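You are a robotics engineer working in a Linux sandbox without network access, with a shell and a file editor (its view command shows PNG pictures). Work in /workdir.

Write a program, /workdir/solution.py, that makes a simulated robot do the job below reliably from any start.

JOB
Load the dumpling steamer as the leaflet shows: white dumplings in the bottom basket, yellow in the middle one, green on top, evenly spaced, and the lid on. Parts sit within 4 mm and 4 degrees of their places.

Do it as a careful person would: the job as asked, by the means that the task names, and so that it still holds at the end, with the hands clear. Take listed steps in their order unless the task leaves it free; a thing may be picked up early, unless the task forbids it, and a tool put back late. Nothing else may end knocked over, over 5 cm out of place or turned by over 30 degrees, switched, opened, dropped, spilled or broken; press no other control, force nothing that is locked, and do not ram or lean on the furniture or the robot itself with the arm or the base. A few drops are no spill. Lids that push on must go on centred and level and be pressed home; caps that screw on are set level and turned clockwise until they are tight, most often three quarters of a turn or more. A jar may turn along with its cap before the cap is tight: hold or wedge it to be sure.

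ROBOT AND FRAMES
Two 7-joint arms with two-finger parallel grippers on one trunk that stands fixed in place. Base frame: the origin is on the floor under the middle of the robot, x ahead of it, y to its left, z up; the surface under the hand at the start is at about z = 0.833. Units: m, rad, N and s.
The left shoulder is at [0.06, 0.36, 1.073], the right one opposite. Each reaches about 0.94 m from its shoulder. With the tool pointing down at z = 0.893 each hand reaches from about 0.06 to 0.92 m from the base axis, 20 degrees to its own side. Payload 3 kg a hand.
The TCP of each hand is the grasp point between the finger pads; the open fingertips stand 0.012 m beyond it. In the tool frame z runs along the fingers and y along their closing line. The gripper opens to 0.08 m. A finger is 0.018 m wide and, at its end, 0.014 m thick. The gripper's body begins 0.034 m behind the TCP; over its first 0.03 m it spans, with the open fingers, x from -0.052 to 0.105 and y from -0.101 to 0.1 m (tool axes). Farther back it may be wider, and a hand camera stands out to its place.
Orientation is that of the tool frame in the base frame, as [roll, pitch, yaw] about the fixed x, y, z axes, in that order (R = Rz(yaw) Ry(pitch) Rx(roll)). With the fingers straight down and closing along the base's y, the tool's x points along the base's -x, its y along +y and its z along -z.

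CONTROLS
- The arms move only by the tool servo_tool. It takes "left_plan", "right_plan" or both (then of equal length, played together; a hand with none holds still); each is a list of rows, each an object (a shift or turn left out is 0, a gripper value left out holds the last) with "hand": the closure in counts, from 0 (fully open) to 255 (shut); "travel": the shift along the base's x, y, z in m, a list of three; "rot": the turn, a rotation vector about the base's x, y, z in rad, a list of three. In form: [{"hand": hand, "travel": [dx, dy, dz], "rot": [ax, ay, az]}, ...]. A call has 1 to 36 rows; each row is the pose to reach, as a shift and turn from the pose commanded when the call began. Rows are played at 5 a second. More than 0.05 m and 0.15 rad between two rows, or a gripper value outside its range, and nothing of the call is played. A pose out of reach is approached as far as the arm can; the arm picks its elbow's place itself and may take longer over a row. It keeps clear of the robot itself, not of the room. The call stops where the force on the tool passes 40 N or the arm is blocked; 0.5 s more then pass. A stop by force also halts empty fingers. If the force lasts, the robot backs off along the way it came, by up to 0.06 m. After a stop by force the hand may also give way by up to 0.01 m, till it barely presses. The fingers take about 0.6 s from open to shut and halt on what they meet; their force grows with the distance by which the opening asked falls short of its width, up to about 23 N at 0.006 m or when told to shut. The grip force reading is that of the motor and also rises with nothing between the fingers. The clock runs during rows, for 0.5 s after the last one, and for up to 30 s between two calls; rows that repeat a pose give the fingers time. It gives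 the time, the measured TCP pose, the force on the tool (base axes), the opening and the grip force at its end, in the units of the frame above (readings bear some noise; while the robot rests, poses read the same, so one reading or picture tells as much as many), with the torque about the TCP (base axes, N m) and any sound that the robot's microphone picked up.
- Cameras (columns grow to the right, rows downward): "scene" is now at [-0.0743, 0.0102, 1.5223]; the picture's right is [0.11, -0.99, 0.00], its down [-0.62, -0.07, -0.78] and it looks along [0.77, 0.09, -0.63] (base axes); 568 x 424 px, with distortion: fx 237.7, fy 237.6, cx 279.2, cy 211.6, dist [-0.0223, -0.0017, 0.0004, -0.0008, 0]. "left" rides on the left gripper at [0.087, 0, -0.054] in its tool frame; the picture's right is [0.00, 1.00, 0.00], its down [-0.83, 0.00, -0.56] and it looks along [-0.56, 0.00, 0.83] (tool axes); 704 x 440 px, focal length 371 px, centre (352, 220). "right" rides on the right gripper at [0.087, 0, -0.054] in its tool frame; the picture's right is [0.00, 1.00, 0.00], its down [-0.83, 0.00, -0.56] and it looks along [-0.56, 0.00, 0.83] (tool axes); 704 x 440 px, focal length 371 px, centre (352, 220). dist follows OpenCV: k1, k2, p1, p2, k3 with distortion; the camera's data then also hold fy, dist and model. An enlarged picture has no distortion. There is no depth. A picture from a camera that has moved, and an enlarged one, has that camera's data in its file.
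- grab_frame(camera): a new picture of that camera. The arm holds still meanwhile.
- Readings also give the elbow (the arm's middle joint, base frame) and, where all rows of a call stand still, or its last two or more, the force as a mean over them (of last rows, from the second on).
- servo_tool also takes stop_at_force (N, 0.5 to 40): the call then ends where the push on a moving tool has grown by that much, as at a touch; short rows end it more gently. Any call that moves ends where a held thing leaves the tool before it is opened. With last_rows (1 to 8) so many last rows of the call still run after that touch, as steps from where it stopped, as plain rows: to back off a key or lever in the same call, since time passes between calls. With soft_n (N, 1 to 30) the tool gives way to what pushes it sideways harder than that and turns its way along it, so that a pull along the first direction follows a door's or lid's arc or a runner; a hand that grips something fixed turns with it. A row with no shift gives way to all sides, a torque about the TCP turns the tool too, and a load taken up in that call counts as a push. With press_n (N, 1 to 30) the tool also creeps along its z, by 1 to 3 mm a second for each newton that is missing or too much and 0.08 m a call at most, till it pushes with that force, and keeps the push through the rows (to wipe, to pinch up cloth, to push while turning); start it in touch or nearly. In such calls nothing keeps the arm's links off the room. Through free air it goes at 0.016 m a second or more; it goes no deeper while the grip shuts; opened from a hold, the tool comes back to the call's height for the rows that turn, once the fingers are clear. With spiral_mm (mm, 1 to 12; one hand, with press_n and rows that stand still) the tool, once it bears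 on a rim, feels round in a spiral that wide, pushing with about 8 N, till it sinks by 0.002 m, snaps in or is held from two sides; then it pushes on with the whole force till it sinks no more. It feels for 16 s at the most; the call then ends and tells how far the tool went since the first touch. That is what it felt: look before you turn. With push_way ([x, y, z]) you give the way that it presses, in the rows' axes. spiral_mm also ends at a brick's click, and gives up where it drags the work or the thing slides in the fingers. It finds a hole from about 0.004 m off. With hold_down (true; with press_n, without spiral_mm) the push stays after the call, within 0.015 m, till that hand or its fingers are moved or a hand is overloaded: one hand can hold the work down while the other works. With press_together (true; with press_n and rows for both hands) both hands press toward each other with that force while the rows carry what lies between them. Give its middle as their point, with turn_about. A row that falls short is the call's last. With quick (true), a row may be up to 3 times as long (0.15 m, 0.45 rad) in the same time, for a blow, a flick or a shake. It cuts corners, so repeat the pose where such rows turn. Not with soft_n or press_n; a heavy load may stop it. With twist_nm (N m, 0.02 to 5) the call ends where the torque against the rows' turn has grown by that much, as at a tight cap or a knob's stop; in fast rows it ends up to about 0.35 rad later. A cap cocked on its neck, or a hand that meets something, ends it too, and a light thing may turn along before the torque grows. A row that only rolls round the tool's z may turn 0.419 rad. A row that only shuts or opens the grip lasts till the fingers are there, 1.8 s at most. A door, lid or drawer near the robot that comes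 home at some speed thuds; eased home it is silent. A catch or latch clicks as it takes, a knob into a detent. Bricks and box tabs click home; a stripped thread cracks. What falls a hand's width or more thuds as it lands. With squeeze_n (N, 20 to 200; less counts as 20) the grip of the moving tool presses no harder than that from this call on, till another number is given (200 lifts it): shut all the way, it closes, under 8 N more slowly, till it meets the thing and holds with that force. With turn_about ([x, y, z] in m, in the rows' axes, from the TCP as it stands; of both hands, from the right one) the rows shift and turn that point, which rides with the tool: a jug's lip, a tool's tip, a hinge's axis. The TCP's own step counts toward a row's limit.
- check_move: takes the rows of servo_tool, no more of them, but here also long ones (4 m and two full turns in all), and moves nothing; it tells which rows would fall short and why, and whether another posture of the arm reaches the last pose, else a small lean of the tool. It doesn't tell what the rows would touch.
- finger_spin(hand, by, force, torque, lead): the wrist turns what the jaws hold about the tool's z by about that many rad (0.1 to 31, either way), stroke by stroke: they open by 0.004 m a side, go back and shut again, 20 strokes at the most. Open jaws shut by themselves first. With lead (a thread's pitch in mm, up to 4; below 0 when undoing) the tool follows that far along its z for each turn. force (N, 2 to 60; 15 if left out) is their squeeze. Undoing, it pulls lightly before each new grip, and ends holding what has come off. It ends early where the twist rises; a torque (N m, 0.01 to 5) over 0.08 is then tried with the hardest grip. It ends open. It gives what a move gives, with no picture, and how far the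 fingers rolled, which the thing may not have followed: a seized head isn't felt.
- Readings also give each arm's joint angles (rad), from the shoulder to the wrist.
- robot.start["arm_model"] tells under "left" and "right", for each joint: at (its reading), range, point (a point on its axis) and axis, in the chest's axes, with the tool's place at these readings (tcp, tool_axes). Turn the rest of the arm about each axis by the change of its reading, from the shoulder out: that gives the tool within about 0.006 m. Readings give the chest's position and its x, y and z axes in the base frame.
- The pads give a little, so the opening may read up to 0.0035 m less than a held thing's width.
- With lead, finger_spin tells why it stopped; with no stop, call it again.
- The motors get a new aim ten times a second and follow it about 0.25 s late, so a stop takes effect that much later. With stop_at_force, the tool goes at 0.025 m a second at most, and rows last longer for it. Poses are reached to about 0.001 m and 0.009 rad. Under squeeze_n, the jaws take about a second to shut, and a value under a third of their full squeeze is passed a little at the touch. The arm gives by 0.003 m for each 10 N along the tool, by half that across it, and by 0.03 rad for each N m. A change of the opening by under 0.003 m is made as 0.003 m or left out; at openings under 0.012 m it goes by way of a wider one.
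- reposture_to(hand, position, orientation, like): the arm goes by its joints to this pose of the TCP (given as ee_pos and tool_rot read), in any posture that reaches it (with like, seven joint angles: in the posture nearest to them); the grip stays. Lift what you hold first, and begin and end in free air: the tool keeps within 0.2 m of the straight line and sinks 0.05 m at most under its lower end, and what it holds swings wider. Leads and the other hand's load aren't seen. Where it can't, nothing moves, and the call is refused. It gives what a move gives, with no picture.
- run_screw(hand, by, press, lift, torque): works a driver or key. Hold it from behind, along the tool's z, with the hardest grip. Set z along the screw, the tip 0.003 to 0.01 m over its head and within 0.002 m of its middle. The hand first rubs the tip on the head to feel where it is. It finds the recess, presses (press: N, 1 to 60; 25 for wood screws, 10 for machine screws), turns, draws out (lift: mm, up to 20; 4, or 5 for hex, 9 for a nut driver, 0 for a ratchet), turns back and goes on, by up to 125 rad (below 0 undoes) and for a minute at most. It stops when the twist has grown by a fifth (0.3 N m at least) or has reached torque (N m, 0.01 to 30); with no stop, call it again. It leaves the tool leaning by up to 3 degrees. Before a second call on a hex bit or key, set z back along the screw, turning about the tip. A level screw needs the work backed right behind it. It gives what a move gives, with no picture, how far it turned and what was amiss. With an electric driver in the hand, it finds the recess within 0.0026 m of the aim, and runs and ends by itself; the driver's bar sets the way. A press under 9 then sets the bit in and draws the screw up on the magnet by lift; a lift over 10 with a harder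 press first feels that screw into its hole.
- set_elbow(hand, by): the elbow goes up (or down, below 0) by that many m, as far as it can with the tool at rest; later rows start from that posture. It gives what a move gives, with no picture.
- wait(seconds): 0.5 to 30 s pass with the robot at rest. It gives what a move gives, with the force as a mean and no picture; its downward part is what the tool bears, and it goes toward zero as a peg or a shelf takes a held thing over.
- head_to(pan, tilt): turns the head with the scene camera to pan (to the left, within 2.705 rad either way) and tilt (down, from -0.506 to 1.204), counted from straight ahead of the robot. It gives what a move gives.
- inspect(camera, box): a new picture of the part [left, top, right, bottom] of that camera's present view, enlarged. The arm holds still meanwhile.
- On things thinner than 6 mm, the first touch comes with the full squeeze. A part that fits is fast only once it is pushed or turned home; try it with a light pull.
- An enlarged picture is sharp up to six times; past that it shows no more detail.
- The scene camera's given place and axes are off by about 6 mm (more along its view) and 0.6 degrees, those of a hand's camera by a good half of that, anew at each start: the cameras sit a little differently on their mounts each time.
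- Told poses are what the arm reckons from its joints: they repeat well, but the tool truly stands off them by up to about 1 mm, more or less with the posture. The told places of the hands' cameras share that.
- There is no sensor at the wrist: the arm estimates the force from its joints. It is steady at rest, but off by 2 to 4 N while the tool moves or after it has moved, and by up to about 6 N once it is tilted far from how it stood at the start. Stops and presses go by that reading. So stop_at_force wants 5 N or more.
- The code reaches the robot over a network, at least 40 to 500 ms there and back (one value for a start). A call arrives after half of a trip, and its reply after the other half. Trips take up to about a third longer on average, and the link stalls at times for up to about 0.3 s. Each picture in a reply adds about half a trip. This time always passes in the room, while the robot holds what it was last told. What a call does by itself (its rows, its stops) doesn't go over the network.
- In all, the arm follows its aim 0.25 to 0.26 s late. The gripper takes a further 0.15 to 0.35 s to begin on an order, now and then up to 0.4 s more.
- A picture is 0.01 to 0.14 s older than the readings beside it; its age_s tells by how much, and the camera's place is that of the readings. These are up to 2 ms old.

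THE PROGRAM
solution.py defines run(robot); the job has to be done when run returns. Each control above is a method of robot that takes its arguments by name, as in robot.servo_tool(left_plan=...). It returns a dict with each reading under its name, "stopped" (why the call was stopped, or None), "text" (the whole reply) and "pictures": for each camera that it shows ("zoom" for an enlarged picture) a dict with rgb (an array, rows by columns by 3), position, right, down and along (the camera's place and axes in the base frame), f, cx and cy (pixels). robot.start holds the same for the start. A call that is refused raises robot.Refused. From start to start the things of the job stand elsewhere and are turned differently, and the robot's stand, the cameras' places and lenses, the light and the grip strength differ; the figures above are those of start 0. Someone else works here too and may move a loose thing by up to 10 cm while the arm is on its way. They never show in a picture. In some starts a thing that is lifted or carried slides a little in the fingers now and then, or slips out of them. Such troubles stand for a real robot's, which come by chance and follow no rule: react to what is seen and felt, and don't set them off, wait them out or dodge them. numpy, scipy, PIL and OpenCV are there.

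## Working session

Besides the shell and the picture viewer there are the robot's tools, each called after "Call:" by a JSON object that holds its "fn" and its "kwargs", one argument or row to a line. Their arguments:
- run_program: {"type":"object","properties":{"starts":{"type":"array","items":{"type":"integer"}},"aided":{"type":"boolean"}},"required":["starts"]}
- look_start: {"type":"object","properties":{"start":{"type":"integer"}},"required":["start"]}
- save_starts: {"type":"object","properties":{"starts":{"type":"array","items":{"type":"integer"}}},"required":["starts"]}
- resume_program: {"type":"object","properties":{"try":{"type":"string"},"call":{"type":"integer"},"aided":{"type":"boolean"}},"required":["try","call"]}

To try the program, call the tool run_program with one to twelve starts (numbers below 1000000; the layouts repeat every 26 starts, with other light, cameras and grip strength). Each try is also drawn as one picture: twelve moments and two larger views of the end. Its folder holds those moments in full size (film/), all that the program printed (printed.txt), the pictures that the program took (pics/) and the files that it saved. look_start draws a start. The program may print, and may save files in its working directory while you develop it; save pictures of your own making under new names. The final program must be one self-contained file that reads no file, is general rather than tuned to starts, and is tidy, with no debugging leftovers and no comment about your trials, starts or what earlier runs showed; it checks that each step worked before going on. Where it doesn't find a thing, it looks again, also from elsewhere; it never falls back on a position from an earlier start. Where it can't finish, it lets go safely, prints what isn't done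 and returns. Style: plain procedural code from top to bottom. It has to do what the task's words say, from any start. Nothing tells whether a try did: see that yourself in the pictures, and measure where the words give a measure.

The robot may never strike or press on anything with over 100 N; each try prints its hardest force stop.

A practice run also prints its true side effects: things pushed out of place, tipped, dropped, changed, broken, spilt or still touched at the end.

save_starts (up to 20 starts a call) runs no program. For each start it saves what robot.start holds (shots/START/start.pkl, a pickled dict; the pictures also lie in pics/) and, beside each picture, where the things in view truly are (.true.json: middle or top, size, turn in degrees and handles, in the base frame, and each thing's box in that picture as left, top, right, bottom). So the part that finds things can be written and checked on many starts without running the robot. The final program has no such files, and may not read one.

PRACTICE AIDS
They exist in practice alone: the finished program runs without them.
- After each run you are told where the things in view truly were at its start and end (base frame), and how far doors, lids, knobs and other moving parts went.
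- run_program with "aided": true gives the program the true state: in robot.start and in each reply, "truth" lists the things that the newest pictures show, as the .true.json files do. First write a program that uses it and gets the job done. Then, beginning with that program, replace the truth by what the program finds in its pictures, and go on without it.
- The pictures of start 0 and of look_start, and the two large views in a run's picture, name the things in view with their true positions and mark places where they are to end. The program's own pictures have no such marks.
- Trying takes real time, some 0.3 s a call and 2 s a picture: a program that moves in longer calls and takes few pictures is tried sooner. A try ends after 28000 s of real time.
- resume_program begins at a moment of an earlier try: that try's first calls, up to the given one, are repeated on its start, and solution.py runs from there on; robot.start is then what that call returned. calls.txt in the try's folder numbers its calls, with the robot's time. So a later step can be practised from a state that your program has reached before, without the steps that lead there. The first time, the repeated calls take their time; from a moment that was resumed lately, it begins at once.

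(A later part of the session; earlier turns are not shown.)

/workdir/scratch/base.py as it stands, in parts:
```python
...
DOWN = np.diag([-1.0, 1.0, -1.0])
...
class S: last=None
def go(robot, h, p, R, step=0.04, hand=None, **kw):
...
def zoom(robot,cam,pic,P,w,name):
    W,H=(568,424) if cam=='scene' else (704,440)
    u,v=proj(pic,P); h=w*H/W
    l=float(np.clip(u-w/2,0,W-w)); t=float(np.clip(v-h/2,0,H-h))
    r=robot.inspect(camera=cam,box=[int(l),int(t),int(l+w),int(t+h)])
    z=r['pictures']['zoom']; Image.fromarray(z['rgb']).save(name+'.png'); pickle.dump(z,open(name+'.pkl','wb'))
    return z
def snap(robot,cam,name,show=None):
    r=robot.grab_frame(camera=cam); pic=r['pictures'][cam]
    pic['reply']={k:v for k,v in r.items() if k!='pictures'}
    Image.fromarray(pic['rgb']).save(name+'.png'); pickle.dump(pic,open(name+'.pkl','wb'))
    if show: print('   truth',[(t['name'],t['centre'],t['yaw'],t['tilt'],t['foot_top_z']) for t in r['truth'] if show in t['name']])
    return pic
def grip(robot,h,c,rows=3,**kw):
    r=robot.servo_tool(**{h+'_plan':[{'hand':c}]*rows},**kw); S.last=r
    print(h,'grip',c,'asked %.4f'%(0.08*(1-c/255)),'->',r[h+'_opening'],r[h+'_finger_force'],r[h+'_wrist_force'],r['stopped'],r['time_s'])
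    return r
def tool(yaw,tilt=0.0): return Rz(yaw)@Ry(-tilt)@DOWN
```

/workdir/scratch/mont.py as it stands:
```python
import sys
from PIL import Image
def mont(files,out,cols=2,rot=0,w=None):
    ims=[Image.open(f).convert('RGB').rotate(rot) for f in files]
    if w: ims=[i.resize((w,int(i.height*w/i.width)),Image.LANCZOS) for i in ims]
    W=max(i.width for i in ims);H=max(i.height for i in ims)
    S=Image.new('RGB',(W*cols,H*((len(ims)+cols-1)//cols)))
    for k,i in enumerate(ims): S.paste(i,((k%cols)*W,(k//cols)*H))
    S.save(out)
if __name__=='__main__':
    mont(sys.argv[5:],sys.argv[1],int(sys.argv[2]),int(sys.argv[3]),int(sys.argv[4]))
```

View /workdir/scratch/a.png

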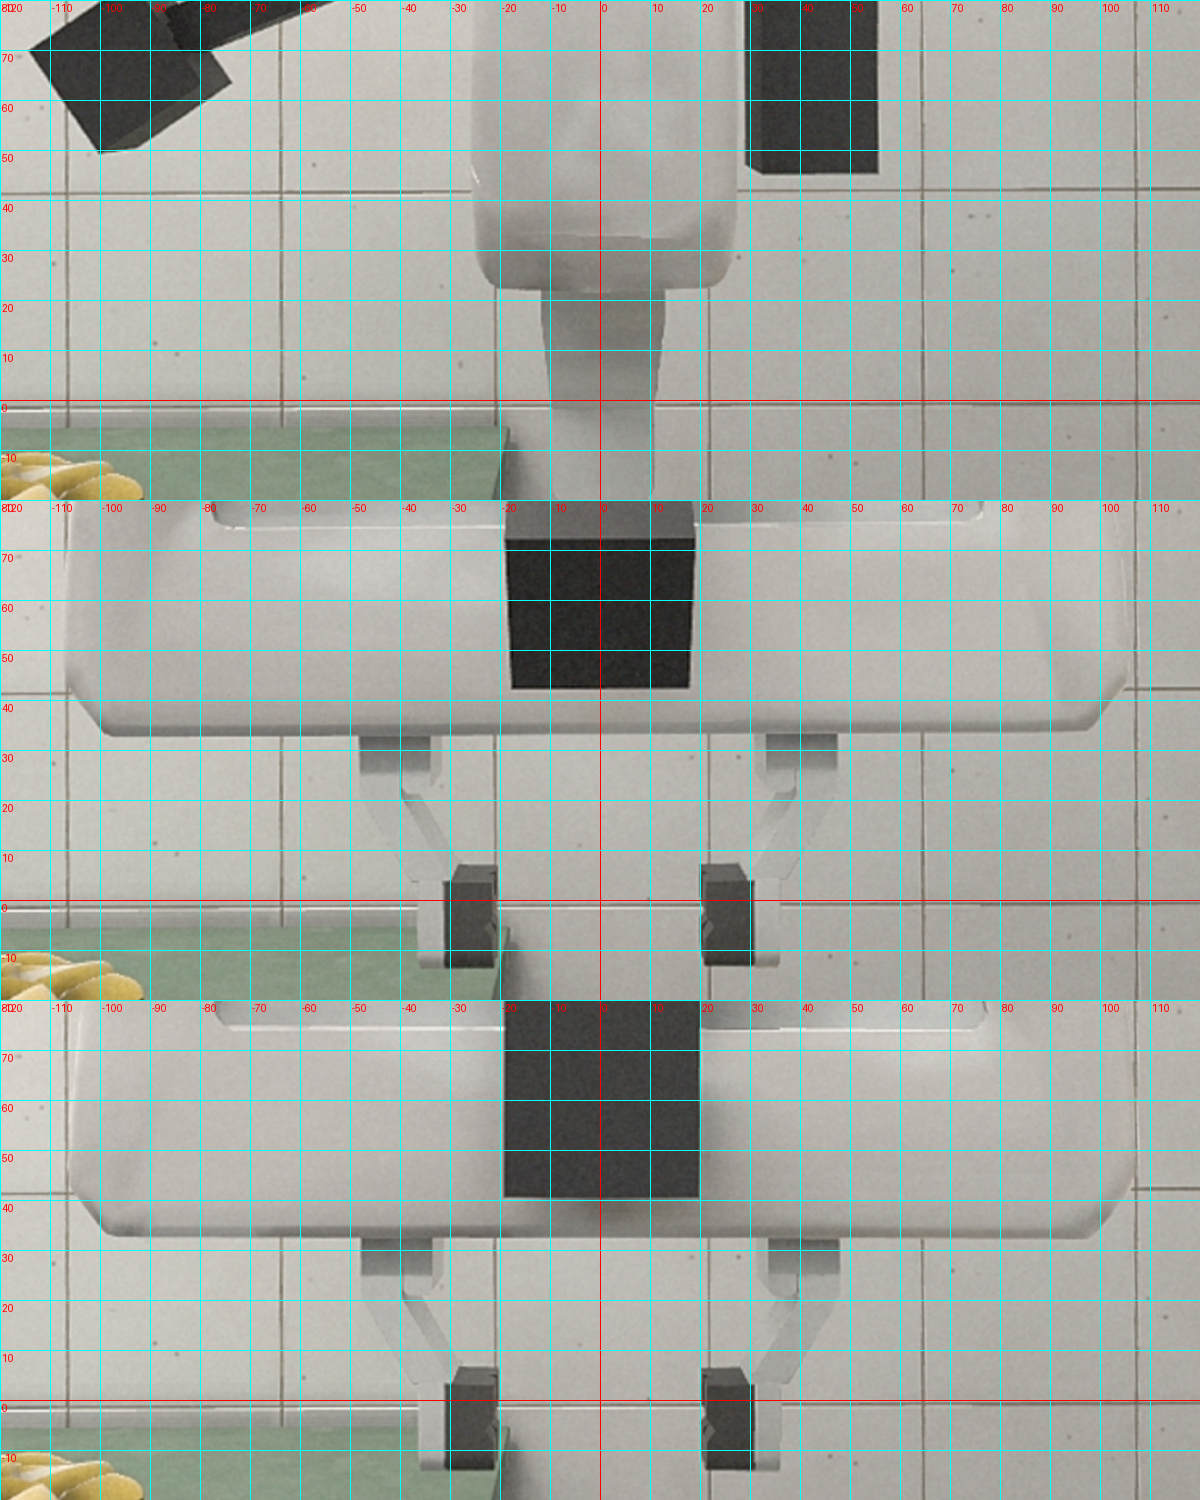

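Call:
{"fn": "run_program", "kwargs": {
  "starts": [0,15],
  "aided": true
}}

```text
start 0: the program ran to its end; ended at 140 s after 99 calls; force stops 1, the hardest at 40 N; side effects: none; picture: runs/008_start0/film.png
truly, at the start (base frame, m): bamboo basket middle [0.665, 0.23, 0.861], turned -90.0 degrees; white dumpling middle [0.625, 0.011, 0.847], turned 100.0 degrees; white dumpling middle [0.666, -0.122, 0.855], turned -50.0 degrees; white dumpling middle [0.732, -0.188, 0.855], turned -10.0 degrees; bamboo basket middle [0.84, 0.23, 0.861], turned -55.0 degrees; yellow dumpling middle [0.6, -0.122, 0.855], turned -90.0 degrees; yellow dumpling middle [0.666, -0.188, 0.855], turned -50.0 degrees; yellow dumpling middle [0.732, -0.056, 0.855], turned -10.0 degrees; bamboo basket middle [0.743, 0.385, 0.861], turned -22.0 degrees; green dumpling middle [0.6, -0.188, 0.855], turned -90.0 degrees; green dumpling middle [0.666, -0.056, 0.855], turned -50.0 degrees; green dumpling middle [0.732, -0.122, 0.855], turned -10.0 degrees; bamboo lid middle [0.912, -0.176, 0.854], turned 155.0 degrees; dumpling board middle [0.666, -0.122, 0.837], turned -90.0 degrees; steamer pot middle [0.76, 0.065, 0.868], turned 0.0 degrees
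truly, at the end (base frame, m): bamboo basket middle [0.665, 0.23, 0.861], turned -90.0 degrees; white dumpling middle [0.625, 0.011, 0.847], turned 100.0 degrees; white dumpling middle [0.665, -0.121, 0.855], turned -50.0 degrees; white dumpling middle [0.732, -0.187, 0.855], turned -9.0 degrees; bamboo basket middle [0.84, 0.23, 0.861], turned -55.0 degrees; yellow dumpling middle [0.6, -0.121, 0.855], turned -87.0 degrees; yellow dumpling middle [0.666, -0.186, 0.855], turned -50.0 degrees; yellow dumpling middle [0.733, -0.054, 0.855], turned -9.0 degrees; bamboo basket middle [0.743, 0.385, 0.861], turned -22.0 degrees; green dumpling middle [0.599, -0.187, 0.855], turned -90.0 degrees; green dumpling middle [0.666, -0.055, 0.855], turned -50.0 degrees; green dumpling middle [0.732, -0.121, 0.855], turned -10.0 degrees; bamboo lid middle [0.912, -0.176, 0.854], turned 155.0 degrees; dumpling board middle [0.666, -0.122, 0.837], turned -90.0 degrees; steamer pot middle [0.76, 0.065, 0.868], turned 0.0 degrees
truly, parts that move: middle fridge door turns from 0 (shut) to 105 (open) degrees: 0 at the start, 0 to 0 on the way, 0 at the end
e 107.8
0.0331 0.9
right go [ 0.732 -0.056  0.923] -> [0.7319, -0.0562, 0.9227] [-3.14, 0.0, 3.14] None [] 111.0
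0.0329 0.0
right go [ 0.632 -0.056  0.963] -> [0.6332, -0.0556, 0.9632] [-3.14, 0.0, 3.14] None [] 113.2
0.0329 0.0
right go [ 0.732 -0.056  0.923] -> [0.7312, -0.0563, 0.9228] [-3.14, -0.002, 3.141] None [] 114.6
0.0329 0.0
[] [0.7312, -0.0563, 0.9228]
right go [ 0.732 -0.056  0.864] -> [0.7333, -0.0548, 0.8687] [3.135, 0.004, -3.136] None [] 116.5
right grip 110 asked 0.0455 -> 0.0456 0.0 [-0.6, -0.3, -0.8] None 118.3
right go [ 0.732 -0.056  0.91 ] -> [0.7313, -0.057, 0.9049] [-3.135, -0.009, 3.138] None [] 119.6
--- green dumpling [0.732, -0.122, 0.855] 33 25
right grip 110 asked 0.0455 -> 0.0456 0.1 [-0.5, 0.6, -0.5] None 121.0
right go [ 0.732 -0.122  0.91 ] -> [0.7315, -0.1209, 0.9098] [-3.138, 0.0, -3.136] None [] 122.2
right go [ 0.732 -0.122  0.866] -> [0.7322, -0.1227, 0.8667] [3.138, 0.007, 3.138] None [] 123.6
right grip 150 asked 0.0329 -> 0.0336 2.6 [-0.5, 1.8, -2.0] None 124.8
0.0336 2.4
right go [ 0.732 -0.122  0.926] -> [0.7316, -0.1224, 0.926] [3.14, -0.002, 3.138] None [] 128.0
0.0336 2.1
right go [ 0.632 -0.122  0.966] -> [0.6327, -0.1219, 0.9655] [-3.134, 0.0, -3.138] None [] 129.4
0.0336 1.7
right go [ 0.732 -0.122  0.926] -> [0.731, -0.1221, 0.9286] [3.14, -0.002, -3.137] None [] 131.6
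0.0336 2.2
[([0.731, -0.121, 0.917], 1, [0.037, 0.037, 0.028])] [0.731, -0.1221, 0.9286]
right go [ 0.732 -0.122  0.867] -> [0.7325, -0.122, 0.8665] [3.14, -0.003, 3.138] None [] 133.7
right grip 110 asked 0.0455 -> 0.0456 0.0 [-1.5, 0.7, -0.5] None 135.9
right go [ 0.732 -0.122  0.91 ] -> [0.7321, -0.1216, 0.9105] [3.138, -0.002, 3.138] None [] 137.1
right go [ 0.72 -0.12  1.  ] -> [0.7204, -0.1201, 1.0001] [-3.14, -0.293, -3.138] None [] 138.7
   truth [('white dumpling', [0.625, 0.011, 0.847], 100.0, 0, [0.833, 0.861]), ('white dumpling', [0.665, -0.121, 0.855], -50.0, 0, [0.841, 0.869]), ('white dumpling', [0.732, -0.187, 0.855], -9.0, 0, [0.841, 0.869]), ('yellow dumpling', [0.6, -0.121, 0.855], -87.0, 0, [0.841, 0.869]), ('yellow dumpling', [0.666, -0.186, 0.855], -50.0, 0, [0.841, 0.869]), ('yellow dumpling', [0.733, -0.054, 0.855], -9.0, 0, [0.841, 0.869]), ('green dumpling', [0.599, -0.187, 0.855], -90.0, 0, [0.841, 0.869]), ('green dumpling', [0.666, -0.055, 0.855], -50.0, 0, [0.841, 0.869]), ('green dumpling', [0.732, -0.121, 0.855], -10.0, 0, [0.841, 0.869]), ('dumpling board', [0.666, -0.122, 0.837], -90.0, 0, [0.833, 0.841])]

start 15: the program ran to its end; ended at 115 s after 99 calls; force stops 1, the hardest at 43 N; side effects: none; picture: runs/008_start15/film.png
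truly, at the start (base frame, m): bamboo basket middle [0.665, 0.23, 0.861], turned -90.0 degrees; white dumpling middle [0.617, -0.059, 0.855], turned -89.0 degrees; white dumpling middle [0.683, -0.124, 0.855], turned -49.0 degrees; white dumpling middle [0.75, -0.189, 0.855], turned -9.0 degrees; bamboo basket middle [0.84, 0.23, 0.861], turned -55.0 degrees; yellow dumpling middle [0.617, -0.125, 0.855], turned -89.0 degrees; yellow dumpling middle [0.684, -0.19, 0.855], turned -49.0 degrees; yellow dumpling middle [0.749, -0.057, 0.855], turned -9.0 degrees; bamboo basket middle [0.766, 0.386, 0.861], turned -20.0 degrees; green dumpling middle [0.618, -0.191, 0.855], turned -89.0 degrees; green dumpling middle [0.683, -0.058, 0.855], turned -49.0 degrees; green dumpling middle [0.749, -0.123, 0.855], turned -9.0 degrees; bamboo lid middle [0.893, -0.203, 0.854], turned 105.0 degrees; steamer pot middle [0.76, 0.065, 0.868], turned 0.0 degrees; dumpling board middle [0.683, -0.124, 0.837], turned -89.0 degrees
truly, at the end (base frame, m): bamboo basket middle [0.665, 0.23, 0.861], turned -90.0 degrees; white dumpling middle [0.617, -0.059, 0.855], turned -89.0 degrees; white dumpling middle [0.684, -0.124, 0.855], turned -49.0 degrees; white dumpling middle [0.75, -0.189, 0.855], turned -9.0 degrees; bamboo basket middle [0.84, 0.23, 0.861], turned -55.0 degrees; yellow dumpling middle [0.618, -0.125, 0.855], turned -90.0 degrees; yellow dumpling middle [0.684, -0.19, 0.855], turned -49.0 degrees; yellow dumpling middle [0.748, -0.057, 0.855], turned -9.0 degrees; bamboo basket middle [0.766, 0.386, 0.861], turned -20.0 degrees; green dumpling middle [0.617, -0.191, 0.855], turned -89.0 degrees; green dumpling middle [0.685, -0.056, 0.855], turned -45.0 degrees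; green dumpling middle [0.749, -0.123, 0.855], turned -9.0 degrees; bamboo lid middle [0.893, -0.203, 0.854], turned 105.0 degrees; dumpling board middle [0.683, -0.124, 0.837], turned -89.0 degrees; steamer pot middle [0.761, 0.066, 0.868], turned 0.0 degrees
truly, parts that move: middle fridge door turns from 0 (shut) to 105 (open) degrees: 0 at the start, 0 to 0 on the way, 0 at the end
749 -0.057  0.923] -> [0.7493, -0.0563, 0.9238] [3.14, -0.007, -3.14] None [] 95.5
0.0331 1.6
[([0.748, -0.056, 0.911], 1, [0.037, 0.037, 0.028])] [0.7493, -0.0563, 0.9238]
right go [ 0.749 -0.057  0.864] -> [0.7501, -0.0567, 0.8687] [3.129, 0.009, -3.14] stopped in row 3 (right hand): the held thing left the tool; the commanded pose is now the measured one [] 97.7
right grip 110 asked 0.0455 -> 0.0451 0.0 [-0.6, -1.3, 0.0] None 98.9
right go [ 0.749 -0.057  0.91 ] -> [0.7487, -0.0571, 0.9098] [3.14, -0.002, -3.14] None [] 99.9
--- green dumpling [0.749, -0.123, 0.855] 33 25
right grip 110 asked 0.0455 -> 0.0451 0.1 [-0.7, -1.6, -0.1] None 101.1
right go [ 0.749 -0.123  0.91 ] -> [0.7493, -0.1223, 0.9096] [3.136, 0.0, -3.138] None [] 102.1
right go [ 0.749 -0.123  0.866] -> [0.7493, -0.1238, 0.8668] [-3.136, 0.002, 3.134] None [] 103.3
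right grip 150 asked 0.0329 -> 0.0331 1.2 [-0.7, -1.2, -0.8] stopped in row 1 (right hand): the held thing left the tool; the commanded pose is now the measured one 105.0
0.0336 1.8
right go [ 0.749 -0.123  0.926] -> [0.7491, -0.1231, 0.9253] [3.14, 0.0, -3.138] None [] 107.8
0.0336 2.0
right go [ 0.649 -0.123  0.966] -> [0.6489, -0.124, 0.9662] [3.14, 0.003, -3.14] None [] 109.0
0.0336 1.7
right go [ 0.749 -0.123  0.926] -> [0.7495, -0.1222, 0.9267] [-3.134, -0.007, 3.136] None [] 110.2
0.0336 1.4
[([0.749, -0.123, 0.914], 0, [0.037, 0.037, 0.028])] [0.7495, -0.1222, 0.9267]
right go [ 0.749 -0.123  0.867] -> [0.7488, -0.1225, 0.8675] [3.138, 0.003, -3.138] None [] 111.6
right grip 110 asked 0.0455 -> 0.0456 0.0 [0.6, -3.5, -0.9] None 112.6
right go [ 0.749 -0.123  0.91 ] -> [0.7487, -0.1237, 0.9096] [3.138, 0.002, -3.138] None [] 113.6
right go [ 0.72 -0.12  1.  ] -> [0.72, -0.1194, 0.9998] [-3.138, -0.297, 3.136] None [] 114.8
   truth [('white dumpling', [0.617, -0.059, 0.855], -89.0, 0, [0.841, 0.869]), ('white dumpling', [0.684, -0.124, 0.855], -49.0, 0, [0.841, 0.869]), ('white dumpling', [0.75, -0.189, 0.855], -9.0, 0, [0.841, 0.869]), ('yellow dumpling', [0.618, -0.125, 0.855], -90.0, 0, [0.841, 0.869]), ('yellow dumpling', [0.684, -0.19, 0.855], -49.0, 0, [0.841, 0.869]), ('yellow dumpling', [0.748, -0.057, 0.855], -9.0, 0, [0.841, 0.869]), ('green dumpling', [0.617, -0.191, 0.855], -89.0, 0, [0.841, 0.869]), ('green dumpling', [0.685, -0.056, 0.855], -45.0, 0, [0.841, 0.869]), ('green dumpling', [0.749, -0.123, 0.855], -9.0, 0, [0.841, 0.869]), ('dumpling board', [0.683, -0.124, 0.837], -89.0, 0, [0.833, 0.841])]
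```

```bash
cd /workdir && for s in 0 15; do grep -vE "^right go .* None \[\]|grip 110|truth" runs/008_start$s/printed.txt | cut -c1-230 | awk '{printf "%s | ", $0} /^\[/ {print ""}' ; echo; done
```

```text
--- yellow dumpling [0.6, -0.122, 0.855] 34.5 16 | right grip 145 asked 0.0345 -> 0.0348 1.3 [-1.6, 0.5, -0.7] None 6.5 | 0.0348 1.7 | 0.0348 1.6 | 0.0348 1.3 | 0.0346 1.8 | [([0.6, -0.121, 0.91], 0, [0.037, 0.037, 0.028])] [0.6001, -0.1216, 0.9173] | 
--- green dumpling [0.6, -0.188, 0.855] 33.5 16 | right grip 148 asked 0.0336 -> 0.0291 11.8 [-1.3, -0.6, -0.4] stopped in row 1 (right hand): the held thing left the tool; the commanded pose is now the measured one 22.6 | 0.0342 1.9 | 0.0342 1.9 | 0.0342 2.0 | 0.0342 1.5 | [([0.6, -0.187, 0.915], 0, [0.037, 0.037, 0.028])] [0.6009, -0.1878, 0.9177] | 
--- white dumpling [0.666, -0.122, 0.855] 32.5 16 | right grip 151 asked 0.0326 -> 0.0333 4.0 [-0.9, 0.9, -1.0] None 38.9 | 0.0331 3.2 | 0.0331 3.5 | 0.0329 3.2 | 0.0329 3.6 | [([0.666, -0.12, 0.916], 0, [0.037, 0.037, 0.028])] [0.6667, -0.1213, 0.9173] | 
--- yellow dumpling [0.666, -0.188, 0.855] 31.5 16 | right grip 155 asked 0.0314 -> 0.0321 4.5 [-0.4, 0.0, -0.6] None 55.9 | 0.0321 4.1 | 0.0321 4.2 | 0.0321 4.1 | 0.0321 4.8 | [([0.667, -0.187, 0.915], 0, [0.037, 0.037, 0.028])] [0.6663, -0.1882, 0.9174] | 
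--- green dumpling [0.666, -0.056, 0.855] 30.5 16 | right grip 158 asked 0.0304 -> 0.0317 5.1 [-0.1, 2.1, -1.2] None 73.1 | 0.0317 4.5 | 0.0317 4.8 | 0.0317 5.0 | 0.0317 4.9 | [([0.665, -0.055, 0.915], 0, [0.037, 0.037, 0.028])] [0.6656, -0.0557, 0.9172] | 
--- white dumpling [0.732, -0.188, 0.855] 33 19 | right grip 150 asked 0.0329 -> 0.0338 1.8 [-0.5, 1.4, 0.3] None 89.8 | 0.0338 2.0 | 0.0338 2.3 | 0.0338 2.2 | 0.0338 2.5 | [([0.731, -0.186, 0.916], 1, [0.037, 0.037, 0.028])] [0.7314, -0.1867, 0.9211] | 
--- yellow dumpling [0.732, -0.056, 0.855] 33 22 | right go [ 0.732 -0.056  0.863] -> [0.7315, -0.0548, 0.8691] [-3.14, 0.002, -3.141] stopped in row 3 (right hand): the force on the tool passed its limit at 40 N (the readings are from after the stop); the commanded pose is now th | right grip 150 asked 0.0329 -> 0.0333 1.5 [-0.4, 1.5, 0.3] None 107.8 | 0.0331 0.9 | 0.0329 0.0 | 0.0329 0.0 | 0.0329 0.0 | [] [0.7312, -0.0563, 0.9228] | 
--- green dumpling [0.732, -0.122, 0.855] 33 25 | right grip 150 asked 0.0329 -> 0.0336 2.6 [-0.5, 1.8, -2.0] None 124.8 | 0.0336 2.4 | 0.0336 2.1 | 0.0336 1.7 | 0.0336 2.2 | [([0.731, -0.121, 0.917], 1, [0.037, 0.037, 0.028])] [0.731, -0.1221, 0.9286] | 

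--- white dumpling [0.617, -0.059, 0.855] 34.5 16 | right grip 145 asked 0.0345 -> 0.0346 0.8 [0.2, -2.1, -0.7] None 6.4 | 0.0346 1.2 | right go [ 0.617 -0.059  0.917] -> [0.6167, -0.0599, 0.8723] [3.141, 0.0, -3.14] stopped in row 1 (right hand): the held thing left the tool; the commanded pose is now the measured one [] 8.8 | 0.0346 1.0 | 0.0346 1.0 | 0.0346 1.6 | [([0.616, -0.06, 0.914], 0, [0.037, 0.037, 0.028])] [0.6171, -0.0594, 0.9173] | 
--- yellow dumpling [0.617, -0.125, 0.855] 33.5 16 | right grip 148 asked 0.0336 -> 0.0341 1.8 [0.3, -1.6, 0.9] None 19.5 | 0.0341 1.3 | 0.0341 1.8 | 0.0341 2.0 | 0.0341 1.3 | [([0.618, -0.126, 0.915], 0, [0.037, 0.037, 0.028])] [0.6176, -0.1257, 0.9175] | 
--- green dumpling [0.618, -0.191, 0.855] 32.5 16 | right grip 151 asked 0.0326 -> 0.0331 2.4 [-0.2, -0.9, -0.4] None 32.9 | 0.0331 2.5 | 0.0331 2.3 | 0.0331 2.3 | 0.0331 3.1 | [([0.618, -0.191, 0.915], 0, [0.037, 0.037, 0.028])] [0.6188, -0.1903, 0.9165] | 
--- white dumpling [0.683, -0.124, 0.855] 31.5 16 | right grip 155 asked 0.0314 -> 0.0324 4.0 [0.3, -1.5, 0.0] None 48.1 | 0.0322 3.4 | 0.0322 3.4 | 0.0322 3.5 | 0.0322 3.8 | [([0.683, -0.124, 0.915], 0, [0.037, 0.037, 0.028])] [0.6827, -0.1231, 0.9176] | 
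--- green dumpling [0.683, -0.058, 0.855] 30.5 16 | right go [ 0.683 -0.058  0.857] -> [0.6821, -0.0585, 0.868] [3.136, 0.0, -3.136] stopped in row 3 (right hand): the force on the tool passed its limit at 43 N (the readings are from after the stop); the commanded pose is now the m | right grip 158 asked 0.0304 -> 0.031 2.2 [-0.5, -1.9, 2.1] None 61.5 | 0.031 2.9 | 0.031 2.9 | 0.031 2.4 | 0.031 2.1 | [([0.683, -0.058, 0.903], 0, [0.037, 0.037, 0.028])] [0.6829, -0.0574, 0.9175] | 
--- yellow dumpling [0.684, -0.19, 0.855] 33 19 | right grip 150 asked 0.0329 -> 0.0336 2.6 [-2.1, -1.7, 0.8] None 76.3 | 0.0336 1.9 | 0.0336 1.9 | 0.0336 1.8 | 0.0336 2.1 | [([0.685, -0.19, 0.915], 1, [0.037, 0.037, 0.028])] [0.6841, -0.19, 0.9201] | 
--- yellow dumpling [0.749, -0.057, 0.855] 33 22 | right grip 150 asked 0.0329 -> 0.0334 1.9 [-1.7, -2.6, 9.9] None 90.2 | 0.0331 1.8 | 0.0331 1.7 | 0.0331 1.4 | 0.0331 1.6 | [([0.748, -0.056, 0.911], 1, [0.037, 0.037, 0.028])] [0.7493, -0.0563, 0.9238] | 
right go [ 0.749 -0.057  0.864] -> [0.7501, -0.0567, 0.8687] [3.129, 0.009, -3.14] stopped in row 3 (right hand): the held thing left the tool; the commanded pose is now the measured one [] 97.7 | --- green dumpling [0.749, -0.123, 0.855] 33 25 | right grip 150 asked 0.0329 -> 0.0331 1.2 [-0.7, -1.2, -0.8] stopped in row 1 (right hand): the held thing left the tool; the commanded pose is now the measured one 105.0 | 0.0336 1.8 | 0.0336 2.0 | 0.0336 1.7 | 0.0336 1.4 | [([0.749, -0.123, 0.914], 0, [0.037, 0.037, 0.028])] [0.7495, -0.1222, 0.9267] | 
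```

```bash
cd /workdir && grep -B3 -A4 "0.0291" runs/008_start0/printed.txt | cut -c1-220; cat scratch/base.py > solution.py; cat >> solution.py <<'E'
def run(robot):
    S.last=robot.start
    h='right'
    def tiny(c,n=1,**kw):
        rows=[{'hand':c,'travel':[0,0,0.0006*((i+1)%2)]} for i in range(n)]
        r=robot.servo_tool(right_plan=rows,**kw); S.last=r
        return (r['time_s'],round(r[h+'_opening']*1000,1),r[h+'_finger_force'],(r['stopped'] or '')[30:50])
    def w():
        r=robot.wait(seconds=0.5); return (r['time_s'],round(r[h+'_opening']*1000,1),r[h+'_finger_force'])
    for k in range(8):
        grip(robot,h,110,1)
        print('AIR',tiny(150,1+k%2),w())
    ds=[t for t in robot.start['truth'] if 'dumpling' in t['name'] and 'board' not in t['name'] and t['centre'][2]>0.853]
    ds.sort(key=lambda t:t['centre'][1])
    for t,c0 in zip(ds[:3],(110,127,110)):
        x,y,_=t['centre']; z=0.841+0.017
        grip(robot,h,110,1)
        go(robot,h,[x,y,0.91],DOWN)
        go(robot,h,[x,y,z],DOWN,step=0.02)
        for k in range(12):
            grip(robot,h,c0,1)
            if t is ds[2]:
                r=grip(robot,h,151,1); print('FULL',c0,r[h+'_opening'],r[h+'_finger_force'],(r['stopped'] or '')[30:50],w())
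            else: print('DUMP',c0,tiny(151,1+k%2),w())
            go(robot,h,[x,y,z],DOWN,step=0.02)
        grip(robot,h,110,1)
        go(robot,h,[x,y,0.91],DOWN)
    go(robot,h,[0.72,-0.16,1.0],tool(0,-0.3))
    p=snap(robot,h,'after')
    zoom(robot,h,p,[0.666,-0.16,0.855],352,'afterz')
E
```

```text
right grip 110 asked 0.0455 -> 0.0458 0.0 [-2.1, 1.5, -0.8] None 18.4
right go [ 0.6   -0.188  0.91 ] -> [0.5996, -0.1881, 0.9099] [3.14, 0.0, 3.141] None [] 19.6
right go [ 0.6   -0.188  0.857] -> [0.6008, -0.1879, 0.8571] [3.141, 0.002, 3.141] None [] 21.0
right grip 148 asked 0.0336 -> 0.0291 11.8 [-1.3, -0.6, -0.4] stopped in row 1 (right hand): the held thing left the tool; the commanded pose is now the measured one 22.6
0.0342 1.9
right go [ 0.6   -0.188  0.917] -> [0.5999, -0.1887, 0.9172] [3.141, 0.0, 3.14] None [] 25.8
0.0342 1.9
right go [ 0.5   -0.188  0.957] -> [0.4993, -0.1877, 0.9566] [3.141, 0.0, 3.14] None [] 27.2
```

Call:
{"fn": "run_program", "kwargs": {
  "starts": [0,15],
  "aided": true
}}

```text
start 0: the program ran to its end; ended at 242 s after 186 calls; force stops 0; side effects: none; picture: runs/009_start0/film.png
truly, at the start (base frame, m): bamboo basket middle [0.665, 0.23, 0.861], turned -90.0 degrees; white dumpling middle [0.625, 0.011, 0.847], turned 100.0 degrees; white dumpling middle [0.666, -0.122, 0.855], turned -50.0 degrees; white dumpling middle [0.732, -0.188, 0.855], turned -10.0 degrees; bamboo basket middle [0.84, 0.23, 0.861], turned -55.0 degrees; yellow dumpling middle [0.6, -0.122, 0.855], turned -90.0 degrees; yellow dumpling middle [0.666, -0.188, 0.855], turned -50.0 degrees; yellow dumpling middle [0.732, -0.056, 0.855], turned -10.0 degrees; bamboo basket middle [0.743, 0.385, 0.861], turned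 -22.0 degrees; green dumpling middle [0.6, -0.188, 0.855], turned -90.0 degrees; green dumpling middle [0.666, -0.056, 0.855], turned -50.0 degrees; green dumpling middle [0.732, -0.122, 0.855], turned -10.0 degrees; bamboo lid middle [0.912, -0.176, 0.854], turned 155.0 degrees; dumpling board middle [0.666, -0.122, 0.837], turned -90.0 degrees; steamer pot middle [0.76, 0.065, 0.868], turned 0.0 degrees
truly, at the end (base frame, m): bamboo basket middle [0.665, 0.23, 0.861], turned -90.0 degrees; white dumpling middle [0.625, 0.011, 0.847], turned 100.0 degrees; white dumpling middle [0.666, -0.122, 0.855], turned -50.0 degrees; white dumpling middle [0.732, -0.187, 0.855], turned -10.0 degrees; bamboo basket middle [0.84, 0.23, 0.861], turned -55.0 degrees; yellow dumpling middle [0.6, -0.122, 0.855], turned -90.0 degrees; yellow dumpling middle [0.666, -0.187, 0.855], turned -50.0 degrees; yellow dumpling middle [0.732, -0.056, 0.855], turned -10.0 degrees; bamboo basket middle [0.743, 0.385, 0.861], turned -22.0 degrees; green dumpling middle [0.599, -0.187, 0.855], turned -90.0 degrees; green dumpling middle [0.666, -0.056, 0.855], turned -50.0 degrees; green dumpling middle [0.732, -0.122, 0.855], turned -10.0 degrees; bamboo lid middle [0.912, -0.176, 0.854], turned 155.0 degrees; dumpling board middle [0.666, -0.122, 0.837], turned -90.0 degrees; steamer pot middle [0.76, 0.065, 0.868], turned 0.0 degrees
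truly, parts that move: middle fridge door turns from 0 (shut) to 105 (open) degrees: 0 at the start, 0 to 0 on the way, 0 at the end
None [] 195.8
right grip 110 asked 0.0455 -> 0.0452 0.2 [-0.9, 1.4, -0.8] None 197.0
right grip 151 asked 0.0326 -> 0.0333 2.6 [-1.1, 1.3, -0.5] None 198.4
FULL 110 0.0333 2.6  (199.7, 33.3, 2.0)
right go [ 0.6   -0.188  0.858] -> [0.6, -0.1882, 0.8576] [3.14, 0.0, 3.141] None [] 200.7
right grip 110 asked 0.0455 -> 0.0452 0.1 [-0.8, 1.6, -0.1] None 202.1
right grip 151 asked 0.0326 -> 0.0333 2.2 [-0.9, 1.6, -0.3] None 203.5
FULL 110 0.0333 2.2  (204.8, 33.3, 2.7)
right go [ 0.6   -0.188  0.858] -> [0.5999, -0.188, 0.8585] [-3.135, 0.0, 3.142] None [] 205.8
right grip 110 asked 0.0455 -> 0.0452 0.2 [-0.9, 1.9, -0.6] None 207.4
right grip 151 asked 0.0326 -> 0.0333 2.1 [-0.8, 2.1, -0.6] None 208.8
FULL 110 0.0333 2.1  (210.1, 33.3, 2.6)
right go [ 0.6   -0.188  0.858] -> [0.6002, -0.1877, 0.8584] [3.138, 0.002, -3.141] None [] 211.1
right grip 110 asked 0.0455 -> 0.0452 0.1 [-0.6, 2.0, 0.0] None 212.4
right grip 151 asked 0.0326 -> 0.0333 2.8 [-0.6, 2.3, 0.0] None 213.8
FULL 110 0.0333 2.8  (215.1, 33.3, 2.0)
right go [ 0.6   -0.188  0.858] -> [0.5999, -0.1879, 0.8578] [3.138, 0.0, -3.141] None [] 216.2
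right grip 110 asked 0.0455 -> 0.0452 0.2 [-0.7, 1.9, -0.2] None 217.6
right grip 151 asked 0.0326 -> 0.0333 2.0 [-0.8, 2.1, -0.1] None 219.0
FULL 110 0.0333 2.0  (220.3, 33.3, 2.4)
right go [ 0.6   -0.188  0.858] -> [0.5999, -0.1882, 0.8579] [-3.136, 0.002, 3.142] None [] 221.3
right grip 110 asked 0.0455 -> 0.0452 0.0 [-0.6, 1.5, -0.6] None 222.7
right grip 151 asked 0.0326 -> 0.0333 2.2 [-0.8, 1.5, -0.8] None 224.3
FULL 110 0.0333 2.2  (225.6, 33.3, 2.2)
right go [ 0.6   -0.188  0.858] -> [0.5996, -0.1879, 0.8579] [-3.141, -0.005, 3.141] None [] 226.5
right grip 110 asked 0.0455 -> 0.0452 0.0 [-1.2, 1.7, -1.0] None 227.9
right grip 151 asked 0.0326 -> 0.0333 2.7 [-1.3, 1.8, -1.0] None 229.3
FULL 110 0.0333 2.7  (230.6, 33.3, 2.1)
right go [ 0.6   -0.188  0.858] -> [0.6001, -0.1881, 0.858] [3.141, 0.005, -3.141] None [] 231.6
right grip 110 asked 0.0455 -> 0.0452 0.1 [-1.2, 1.4, -1.0] None 232.8
right grip 151 asked 0.0326 -> 0.0333 2.4 [-1.1, 1.4, -1.1] None 234.2
FULL 110 0.0333 2.4  (235.4, 33.3, 2.1)
right go [ 0.6   -0.188  0.858] -> [0.5997, -0.188, 0.8587] [-3.14, -0.005, 3.141] None [] 236.5
right grip 110 asked 0.0455 -> 0.0452 0.1 [-0.5, 1.4, -0.7] None 237.7
right go [ 0.6   -0.188  0.91 ] -> [0.6005, -0.1878, 0.91] [-3.142, 0.003, 3.142] None [] 238.9
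right go [ 0.72 -0.16  1.  ] -> [0.7196, -0.1603, 1.0001] [3.14, -0.297, -3.14] None [] 240.5

start 15: the program ran to its end; ended at 202 s after 186 calls; force stops 0; side effects: none; picture: runs/009_start15/film.png
truly, at the start (base frame, m): bamboo basket middle [0.665, 0.23, 0.861], turned -90.0 degrees; white dumpling middle [0.617, -0.059, 0.855], turned -89.0 degrees; white dumpling middle [0.683, -0.124, 0.855], turned -49.0 degrees; white dumpling middle [0.75, -0.189, 0.855], turned -9.0 degrees; bamboo basket middle [0.84, 0.23, 0.861], turned -55.0 degrees; yellow dumpling middle [0.617, -0.125, 0.855], turned -89.0 degrees; yellow dumpling middle [0.684, -0.19, 0.855], turned -49.0 degrees; yellow dumpling middle [0.749, -0.057, 0.855], turned -9.0 degrees; bamboo basket middle [0.766, 0.386, 0.861], turned -20.0 degrees; green dumpling middle [0.618, -0.191, 0.855], turned -89.0 degrees; green dumpling middle [0.683, -0.058, 0.855], turned -49.0 degrees; green dumpling middle [0.749, -0.123, 0.855], turned -9.0 degrees; bamboo lid middle [0.893, -0.203, 0.854], turned 105.0 degrees; steamer pot middle [0.76, 0.065, 0.868], turned 0.0 degrees; dumpling board middle [0.683, -0.124, 0.837], turned -89.0 degrees
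truly, at the end (base frame, m): bamboo basket middle [0.665, 0.23, 0.861], turned -90.0 degrees; white dumpling middle [0.617, -0.059, 0.855], turned -89.0 degrees; white dumpling middle [0.683, -0.124, 0.855], turned -49.0 degrees; white dumpling middle [0.749, -0.189, 0.855], turned -10.0 degrees; bamboo basket middle [0.84, 0.23, 0.861], turned -55.0 degrees; yellow dumpling middle [0.617, -0.125, 0.855], turned -89.0 degrees; yellow dumpling middle [0.685, -0.19, 0.855], turned -50.0 degrees; yellow dumpling middle [0.749, -0.057, 0.855], turned -9.0 degrees; bamboo basket middle [0.766, 0.386, 0.861], turned -20.0 degrees; green dumpling middle [0.617, -0.191, 0.855], turned -89.0 degrees; green dumpling middle [0.683, -0.058, 0.855], turned -49.0 degrees; green dumpling middle [0.749, -0.123, 0.855], turned -9.0 degrees; bamboo lid middle [0.893, -0.203, 0.854], turned 105.0 degrees; dumpling board middle [0.683, -0.124, 0.837], turned -89.0 degrees; steamer pot middle [0.76, 0.065, 0.868], turned 0.0 degrees
truly, parts that move: middle fridge door turns from 0 (shut) to 105 (open) degrees: 0 at the start, 0 to 0 on the way, 0 at the end
> 0.0331 2.8 [0.8, -1.0, -1.1] None 164.4
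FULL 110 0.0331 2.8  (165.5, 32.9, 2.5)
right go [ 0.75  -0.189  0.858] -> [0.7497, -0.189, 0.8578] [3.141, 0.0, 3.138] None [] 166.3
right grip 110 asked 0.0455 -> 0.0458 0.0 [0.6, -1.2, -1.1] None 167.6
right grip 151 asked 0.0326 -> 0.0276 12.7 [0.7, -1.1, -0.9] stopped in row 1 (right hand): the held thing left the tool; the commanded pose is now the measured one 169.0
FULL 110 0.0276 12.7  the held thing left (170.1, 33.1, 0.8)
right go [ 0.75  -0.189  0.858] -> [0.7497, -0.189, 0.8579] [3.141, 0.002, 3.14] None [] 170.9
right grip 110 asked 0.0455 -> 0.0451 0.1 [0.4, -0.9, -1.4] None 172.1
right grip 151 asked 0.0326 -> 0.0329 0.1 [0.4, -1.1, -1.2] None 174.1
FULL 110 0.0329 0.1  (175.2, 33.1, 0.6)
right go [ 0.75  -0.189  0.858] -> [0.7498, -0.189, 0.858] [3.141, 0.002, 3.14] None [] 176.0
right grip 110 asked 0.0455 -> 0.0461 0.1 [0.6, -1.0, -1.5] None 177.2
right grip 151 asked 0.0326 -> 0.0314 1.8 [0.6, -1.1, -1.1] None 178.6
FULL 110 0.0314 1.8  (179.7, 31.4, 2.1)
right go [ 0.75  -0.189  0.858] -> [0.751, -0.1893, 0.8582] [3.141, 0.002, 3.14] None [] 180.5
right grip 110 asked 0.0455 -> 0.0454 0.0 [0.7, -1.2, -1.0] None 181.7
right grip 151 asked 0.0326 -> 0.0326 0.9 [0.8, -1.5, -1.0] None 182.9
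FULL 110 0.0326 0.9  (184.0, 32.6, 1.3)
right go [ 0.75  -0.189  0.858] -> [0.7502, -0.1891, 0.8584] [3.141, -0.009, 3.138] None [] 184.8
right grip 110 asked 0.0455 -> 0.0456 0.1 [0.6, -2.0, -1.2] None 185.8
right grip 151 asked 0.0326 -> 0.0331 0.0 [0.5, -1.8, -1.4] None 187.1
FULL 110 0.0331 0.0  (188.2, 32.9, 0.4)
right go [ 0.75  -0.189  0.858] -> [0.75, -0.1892, 0.8573] [3.142, 0.002, 3.14] None [] 189.0
right grip 110 asked 0.0455 -> 0.0458 0.0 [0.5, -1.9, -1.1] None 190.2
right grip 151 asked 0.0326 -> 0.0314 2.2 [0.3, -1.9, -1.0] None 191.6
FULL 110 0.0314 2.2  (192.7, 31.2, 2.4)
right go [ 0.75  -0.189  0.858] -> [0.75, -0.1891, 0.8573] [3.142, 0.002, 3.14] None [] 193.5
right grip 110 asked 0.0455 -> 0.0454 0.0 [0.2, -2.2, -1.0] None 194.7
right grip 151 asked 0.0326 -> 0.0326 1.0 [0.1, -1.9, -1.0] None 195.9
FULL 110 0.0326 1.0  (197.0, 32.6, 0.6)
right go [ 0.75  -0.189  0.858] -> [0.7491, -0.1892, 0.8579] [3.142, 0.002, 3.14] None [] 197.8
right grip 110 asked 0.0455 -> 0.0456 0.1 [0.2, -2.1, -1.3] None 199.1
right go [ 0.75  -0.189  0.91 ] -> [0.7504, -0.1881, 0.9093] [3.142, 0.002, 3.138] None [] 200.1
right go [ 0.72 -0.16  1.  ] -> [0.7199, -0.1605, 1.0006] [3.14, -0.302, -3.136] None [] 201.3
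```

```bash
cd /workdir; for s in 0 15; do echo start $s; grep -E "^(AIR|DUMP|FULL)" runs/009_start$s/printed.txt | cut -c1-120; done; python3 scratch/mont.py scratch/m1.png 2 0 0 runs/009_start0/afterz.png runs/009_start15/afterz.png runs/008_start0/afterz.png runs/008_start15/afterz.png
```

```text
start 0
AIR (2.5, 33.1, 0.0, '') (3.8, 33.1, 0.1)
AIR (6.8, 33.1, 0.2, '') (8.1, 33.1, 0.1)
AIR (10.8, 33.1, 0.0, '') (12.1, 33.1, 0.0)
AIR (14.9, 33.1, 0.1, '') (16.2, 33.1, 0.1)
AIR (19.1, 33.1, 0.0, '') (20.4, 33.1, 0.1)
AIR (23.1, 33.1, 0.1, '') (24.4, 33.1, 0.1)
AIR (27.2, 33.1, 0.0, '') (28.5, 33.1, 0.0)
AIR (31.3, 33.1, 0.0, '') (32.5, 33.1, 0.0)
DUMP 110 (40.7, 28.7, 12.5, ' the held thing left') (42.0, 33.4, 2.7)
DUMP 110 (46.0, 33.3, 1.4, '') (47.3, 33.3, 1.8)
DUMP 110 (51.1, 33.3, 1.7, '') (52.6, 33.1, 2.1)
DUMP 110 (56.7, 28.3, 12.9, ' the held thing left') (57.9, 33.1, 1.6)
DUMP 110 (61.0, 33.3, 2.2, '') (62.3, 33.3, 2.2)
DUMP 110 (66.1, 33.1, 2.4, '') (67.4, 33.1, 2.2)
DUMP 110 (71.4, 32.9, 1.9, '') (72.7, 32.9, 2.4)
DUMP 110 (76.8, 32.5, 2.7, ' the held thing left') (78.1, 32.5, 2.7)
DUMP 110 (81.7, 33.3, 2.2, '') (83.0, 33.3, 2.5)
DUMP 110 (87.0, 33.1, 1.5, '') (88.2, 33.1, 1.9)
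DUMP 110 (92.4, 28.1, 12.1, ' the held thing left') (93.7, 33.3, 1.6)
DUMP 110 (97.7, 33.3, 1.4, '') (99.0, 33.3, 1.7)
DUMP 127 (108.9, 33.3, 3.7, '') (110.2, 33.1, 3.1)
DUMP 127 (114.4, 29.1, 13.1, ' the held thing left') (115.7, 33.4, 2.2)
DUMP 127 (119.6, 33.4, 4.6, '') (120.9, 32.9, 3.8)
DUMP 127 (125.0, 32.9, 1.2, ' the held thing left') (126.3, 33.4, 2.9)
DUMP 127 (130.5, 33.4, 4.3, '') (131.8, 33.1, 3.3)
DUMP 127 (135.8, 33.1, 1.9, ' the held thing left') (137.1, 33.4, 2.4)
DUMP 127 (140.6, 33.8, 3.1, '') (141.9, 33.4, 2.4)
DUMP 127 (145.7, 33.1, 3.8, '') (147.0, 32.9, 3.2)
DUMP 127 (150.4, 32.9, 7.8, '') (151.7, 33.1, 1.2)
DUMP 127 (156.5, 33.1, 3.8, '') (157.8, 32.9, 2.7)
DUMP 127 (162.2, 28.9, 13.2, ' the held thing left') (163.5, 33.6, 2.2)
DUMP 127 (167.6, 33.1, 3.6, '') (168.9, 32.9, 3.5)
FULL 110 0.0285 12.7  the held thing left (180.1, 33.3, 2.1)
FULL 110 0.0334 2.4  (185.0, 33.3, 2.2)
FULL 110 0.0334 2.1  (189.9, 33.3, 2.9)
FULL 110 0.0333 2.2  (194.8, 33.3, 2.3)
FULL 110 0.0333 2.6  (199.7, 33.3, 2.0)
FULL 110 0.0333 2.2  (204.8, 33.3, 2.7)
FULL 110 0.0333 2.1  (210.1, 33.3, 2.6)
FULL 110 0.0333 2.8  (215.1, 33.3, 2.0)
FULL 110 0.0333 2.0  (220.3, 33.3, 2.4)
FULL 110 0.0333 2.2  (225.6, 33.3, 2.2)
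FULL 110 0.0333 2.7  (230.6, 33.3, 2.1)
FULL 110 0.0333 2.4  (235.4, 33.3, 2.1)
start 15
AIR (2.2, 33.1, 0.1, '') (3.3, 33.1, 0.0)
AIR (5.7, 33.1, 0.0, '') (6.8, 33.1, 0.0)
AIR (9.1, 33.1, 0.0, '') (10.2, 33.1, 0.1)
AIR (12.8, 33.1, 0.0, '') (13.9, 33.1, 0.0)
AIR (15.9, 33.1, 0.0, '') (17.0, 33.1, 0.0)
AIR (19.8, 33.1, 0.1, '') (20.9, 33.1, 0.1)
AIR (23.3, 33.1, 0.1, '') (24.4, 33.1, 0.1)
AIR (27.1, 33.1, 0.1, '') (28.2, 33.1, 0.0)
DUMP 110 (35.0, 32.9, 3.2, '') (36.1, 32.9, 3.0)
DUMP 110 (39.9, 32.4, 2.4, ' the held thing left') (41.0, 32.9, 3.0)
DUMP 110 (43.8, 33.6, 2.4, '') (44.9, 33.6, 2.1)
DUMP 110 (48.0, 33.4, 2.4, '') (49.0, 33.4, 1.7)
DUMP 110 (52.3, 33.4, 2.1, '') (53.4, 33.4, 2.0)
DUMP 110 (56.6, 33.1, 2.1, '') (57.7, 33.1, 2.0)
DUMP 110 (60.8, 33.1, 2.4, '') (61.9, 33.1, 2.5)
DUMP 110 (64.9, 33.1, 3.0, '') (66.0, 33.1, 3.4)
DUMP 110 (68.8, 33.1, 4.1, '') (69.9, 32.6, 3.4)
DUMP 110 (73.0, 33.6, 2.2, '') (74.1, 33.6, 2.1)
DUMP 110 (77.2, 33.4, 2.1, '') (78.2, 33.4, 2.5)
DUMP 110 (81.5, 33.1, 2.7, '') (82.6, 33.4, 1.9)
DUMP 127 (90.5, 33.4, 3.1, '') (91.6, 33.1, 2.0)
DUMP 127 (94.6, 33.1, 2.5, '') (95.7, 33.1, 2.8)
DUMP 127 (98.9, 32.9, 4.1, '') (100.0, 32.6, 3.4)
DUMP 127 (103.0, 33.4, 2.4, '') (104.1, 33.4, 2.1)
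DUMP 127 (107.2, 33.4, 2.2, '') (108.3, 33.4, 2.2)
DUMP 127 (111.9, 33.1, 2.7, '') (113.0, 33.1, 2.5)
DUMP 127 (116.0, 33.4, 3.2, '') (117.1, 33.1, 2.0)
DUMP 127 (120.6, 33.1, 2.4, '') (121.7, 33.1, 2.8)
DUMP 127 (125.3, 28.3, 13.6, ' the held thing left') (126.4, 32.9, 1.9)
DUMP 127 (129.6, 32.2, 0.1, ' the held thing left') (130.7, 32.9, 1.6)
DUMP 127 (133.9, 31.2, 21.5, '') (135.1, 33.1, 0.5)
DUMP 127 (138.6, 33.1, 1.7, '') (139.7, 33.1, 1.7)
FULL 110 0.0329 3.1  (148.6, 32.6, 2.4)
FULL 110 0.0334 1.6  (152.7, 33.4, 2.0)
FULL 110 0.0331 2.4  (157.1, 33.1, 1.9)
FULL 110 0.0331 2.6  (161.2, 33.1, 2.8)
FULL 110 0.0331 2.8  (165.5, 32.9, 2.5)
FULL 110 0.0276 12.7  the held thing left (170.1, 33.1, 0.8)
FULL 110 0.0329 0.1  (175.2, 33.1, 0.6)
FULL 110 0.0314 1.8  (179.7, 31.4, 2.1)
FULL 110 0.0326 0.9  (184.0, 32.6, 1.3)
FULL 110 0.0331 0.0  (188.2, 32.9, 0.4)
FULL 110 0.0314 2.2  (192.7, 31.2, 2.4)
FULL 110 0.0326 1.0  (197.0, 32.6, 0.6)
```

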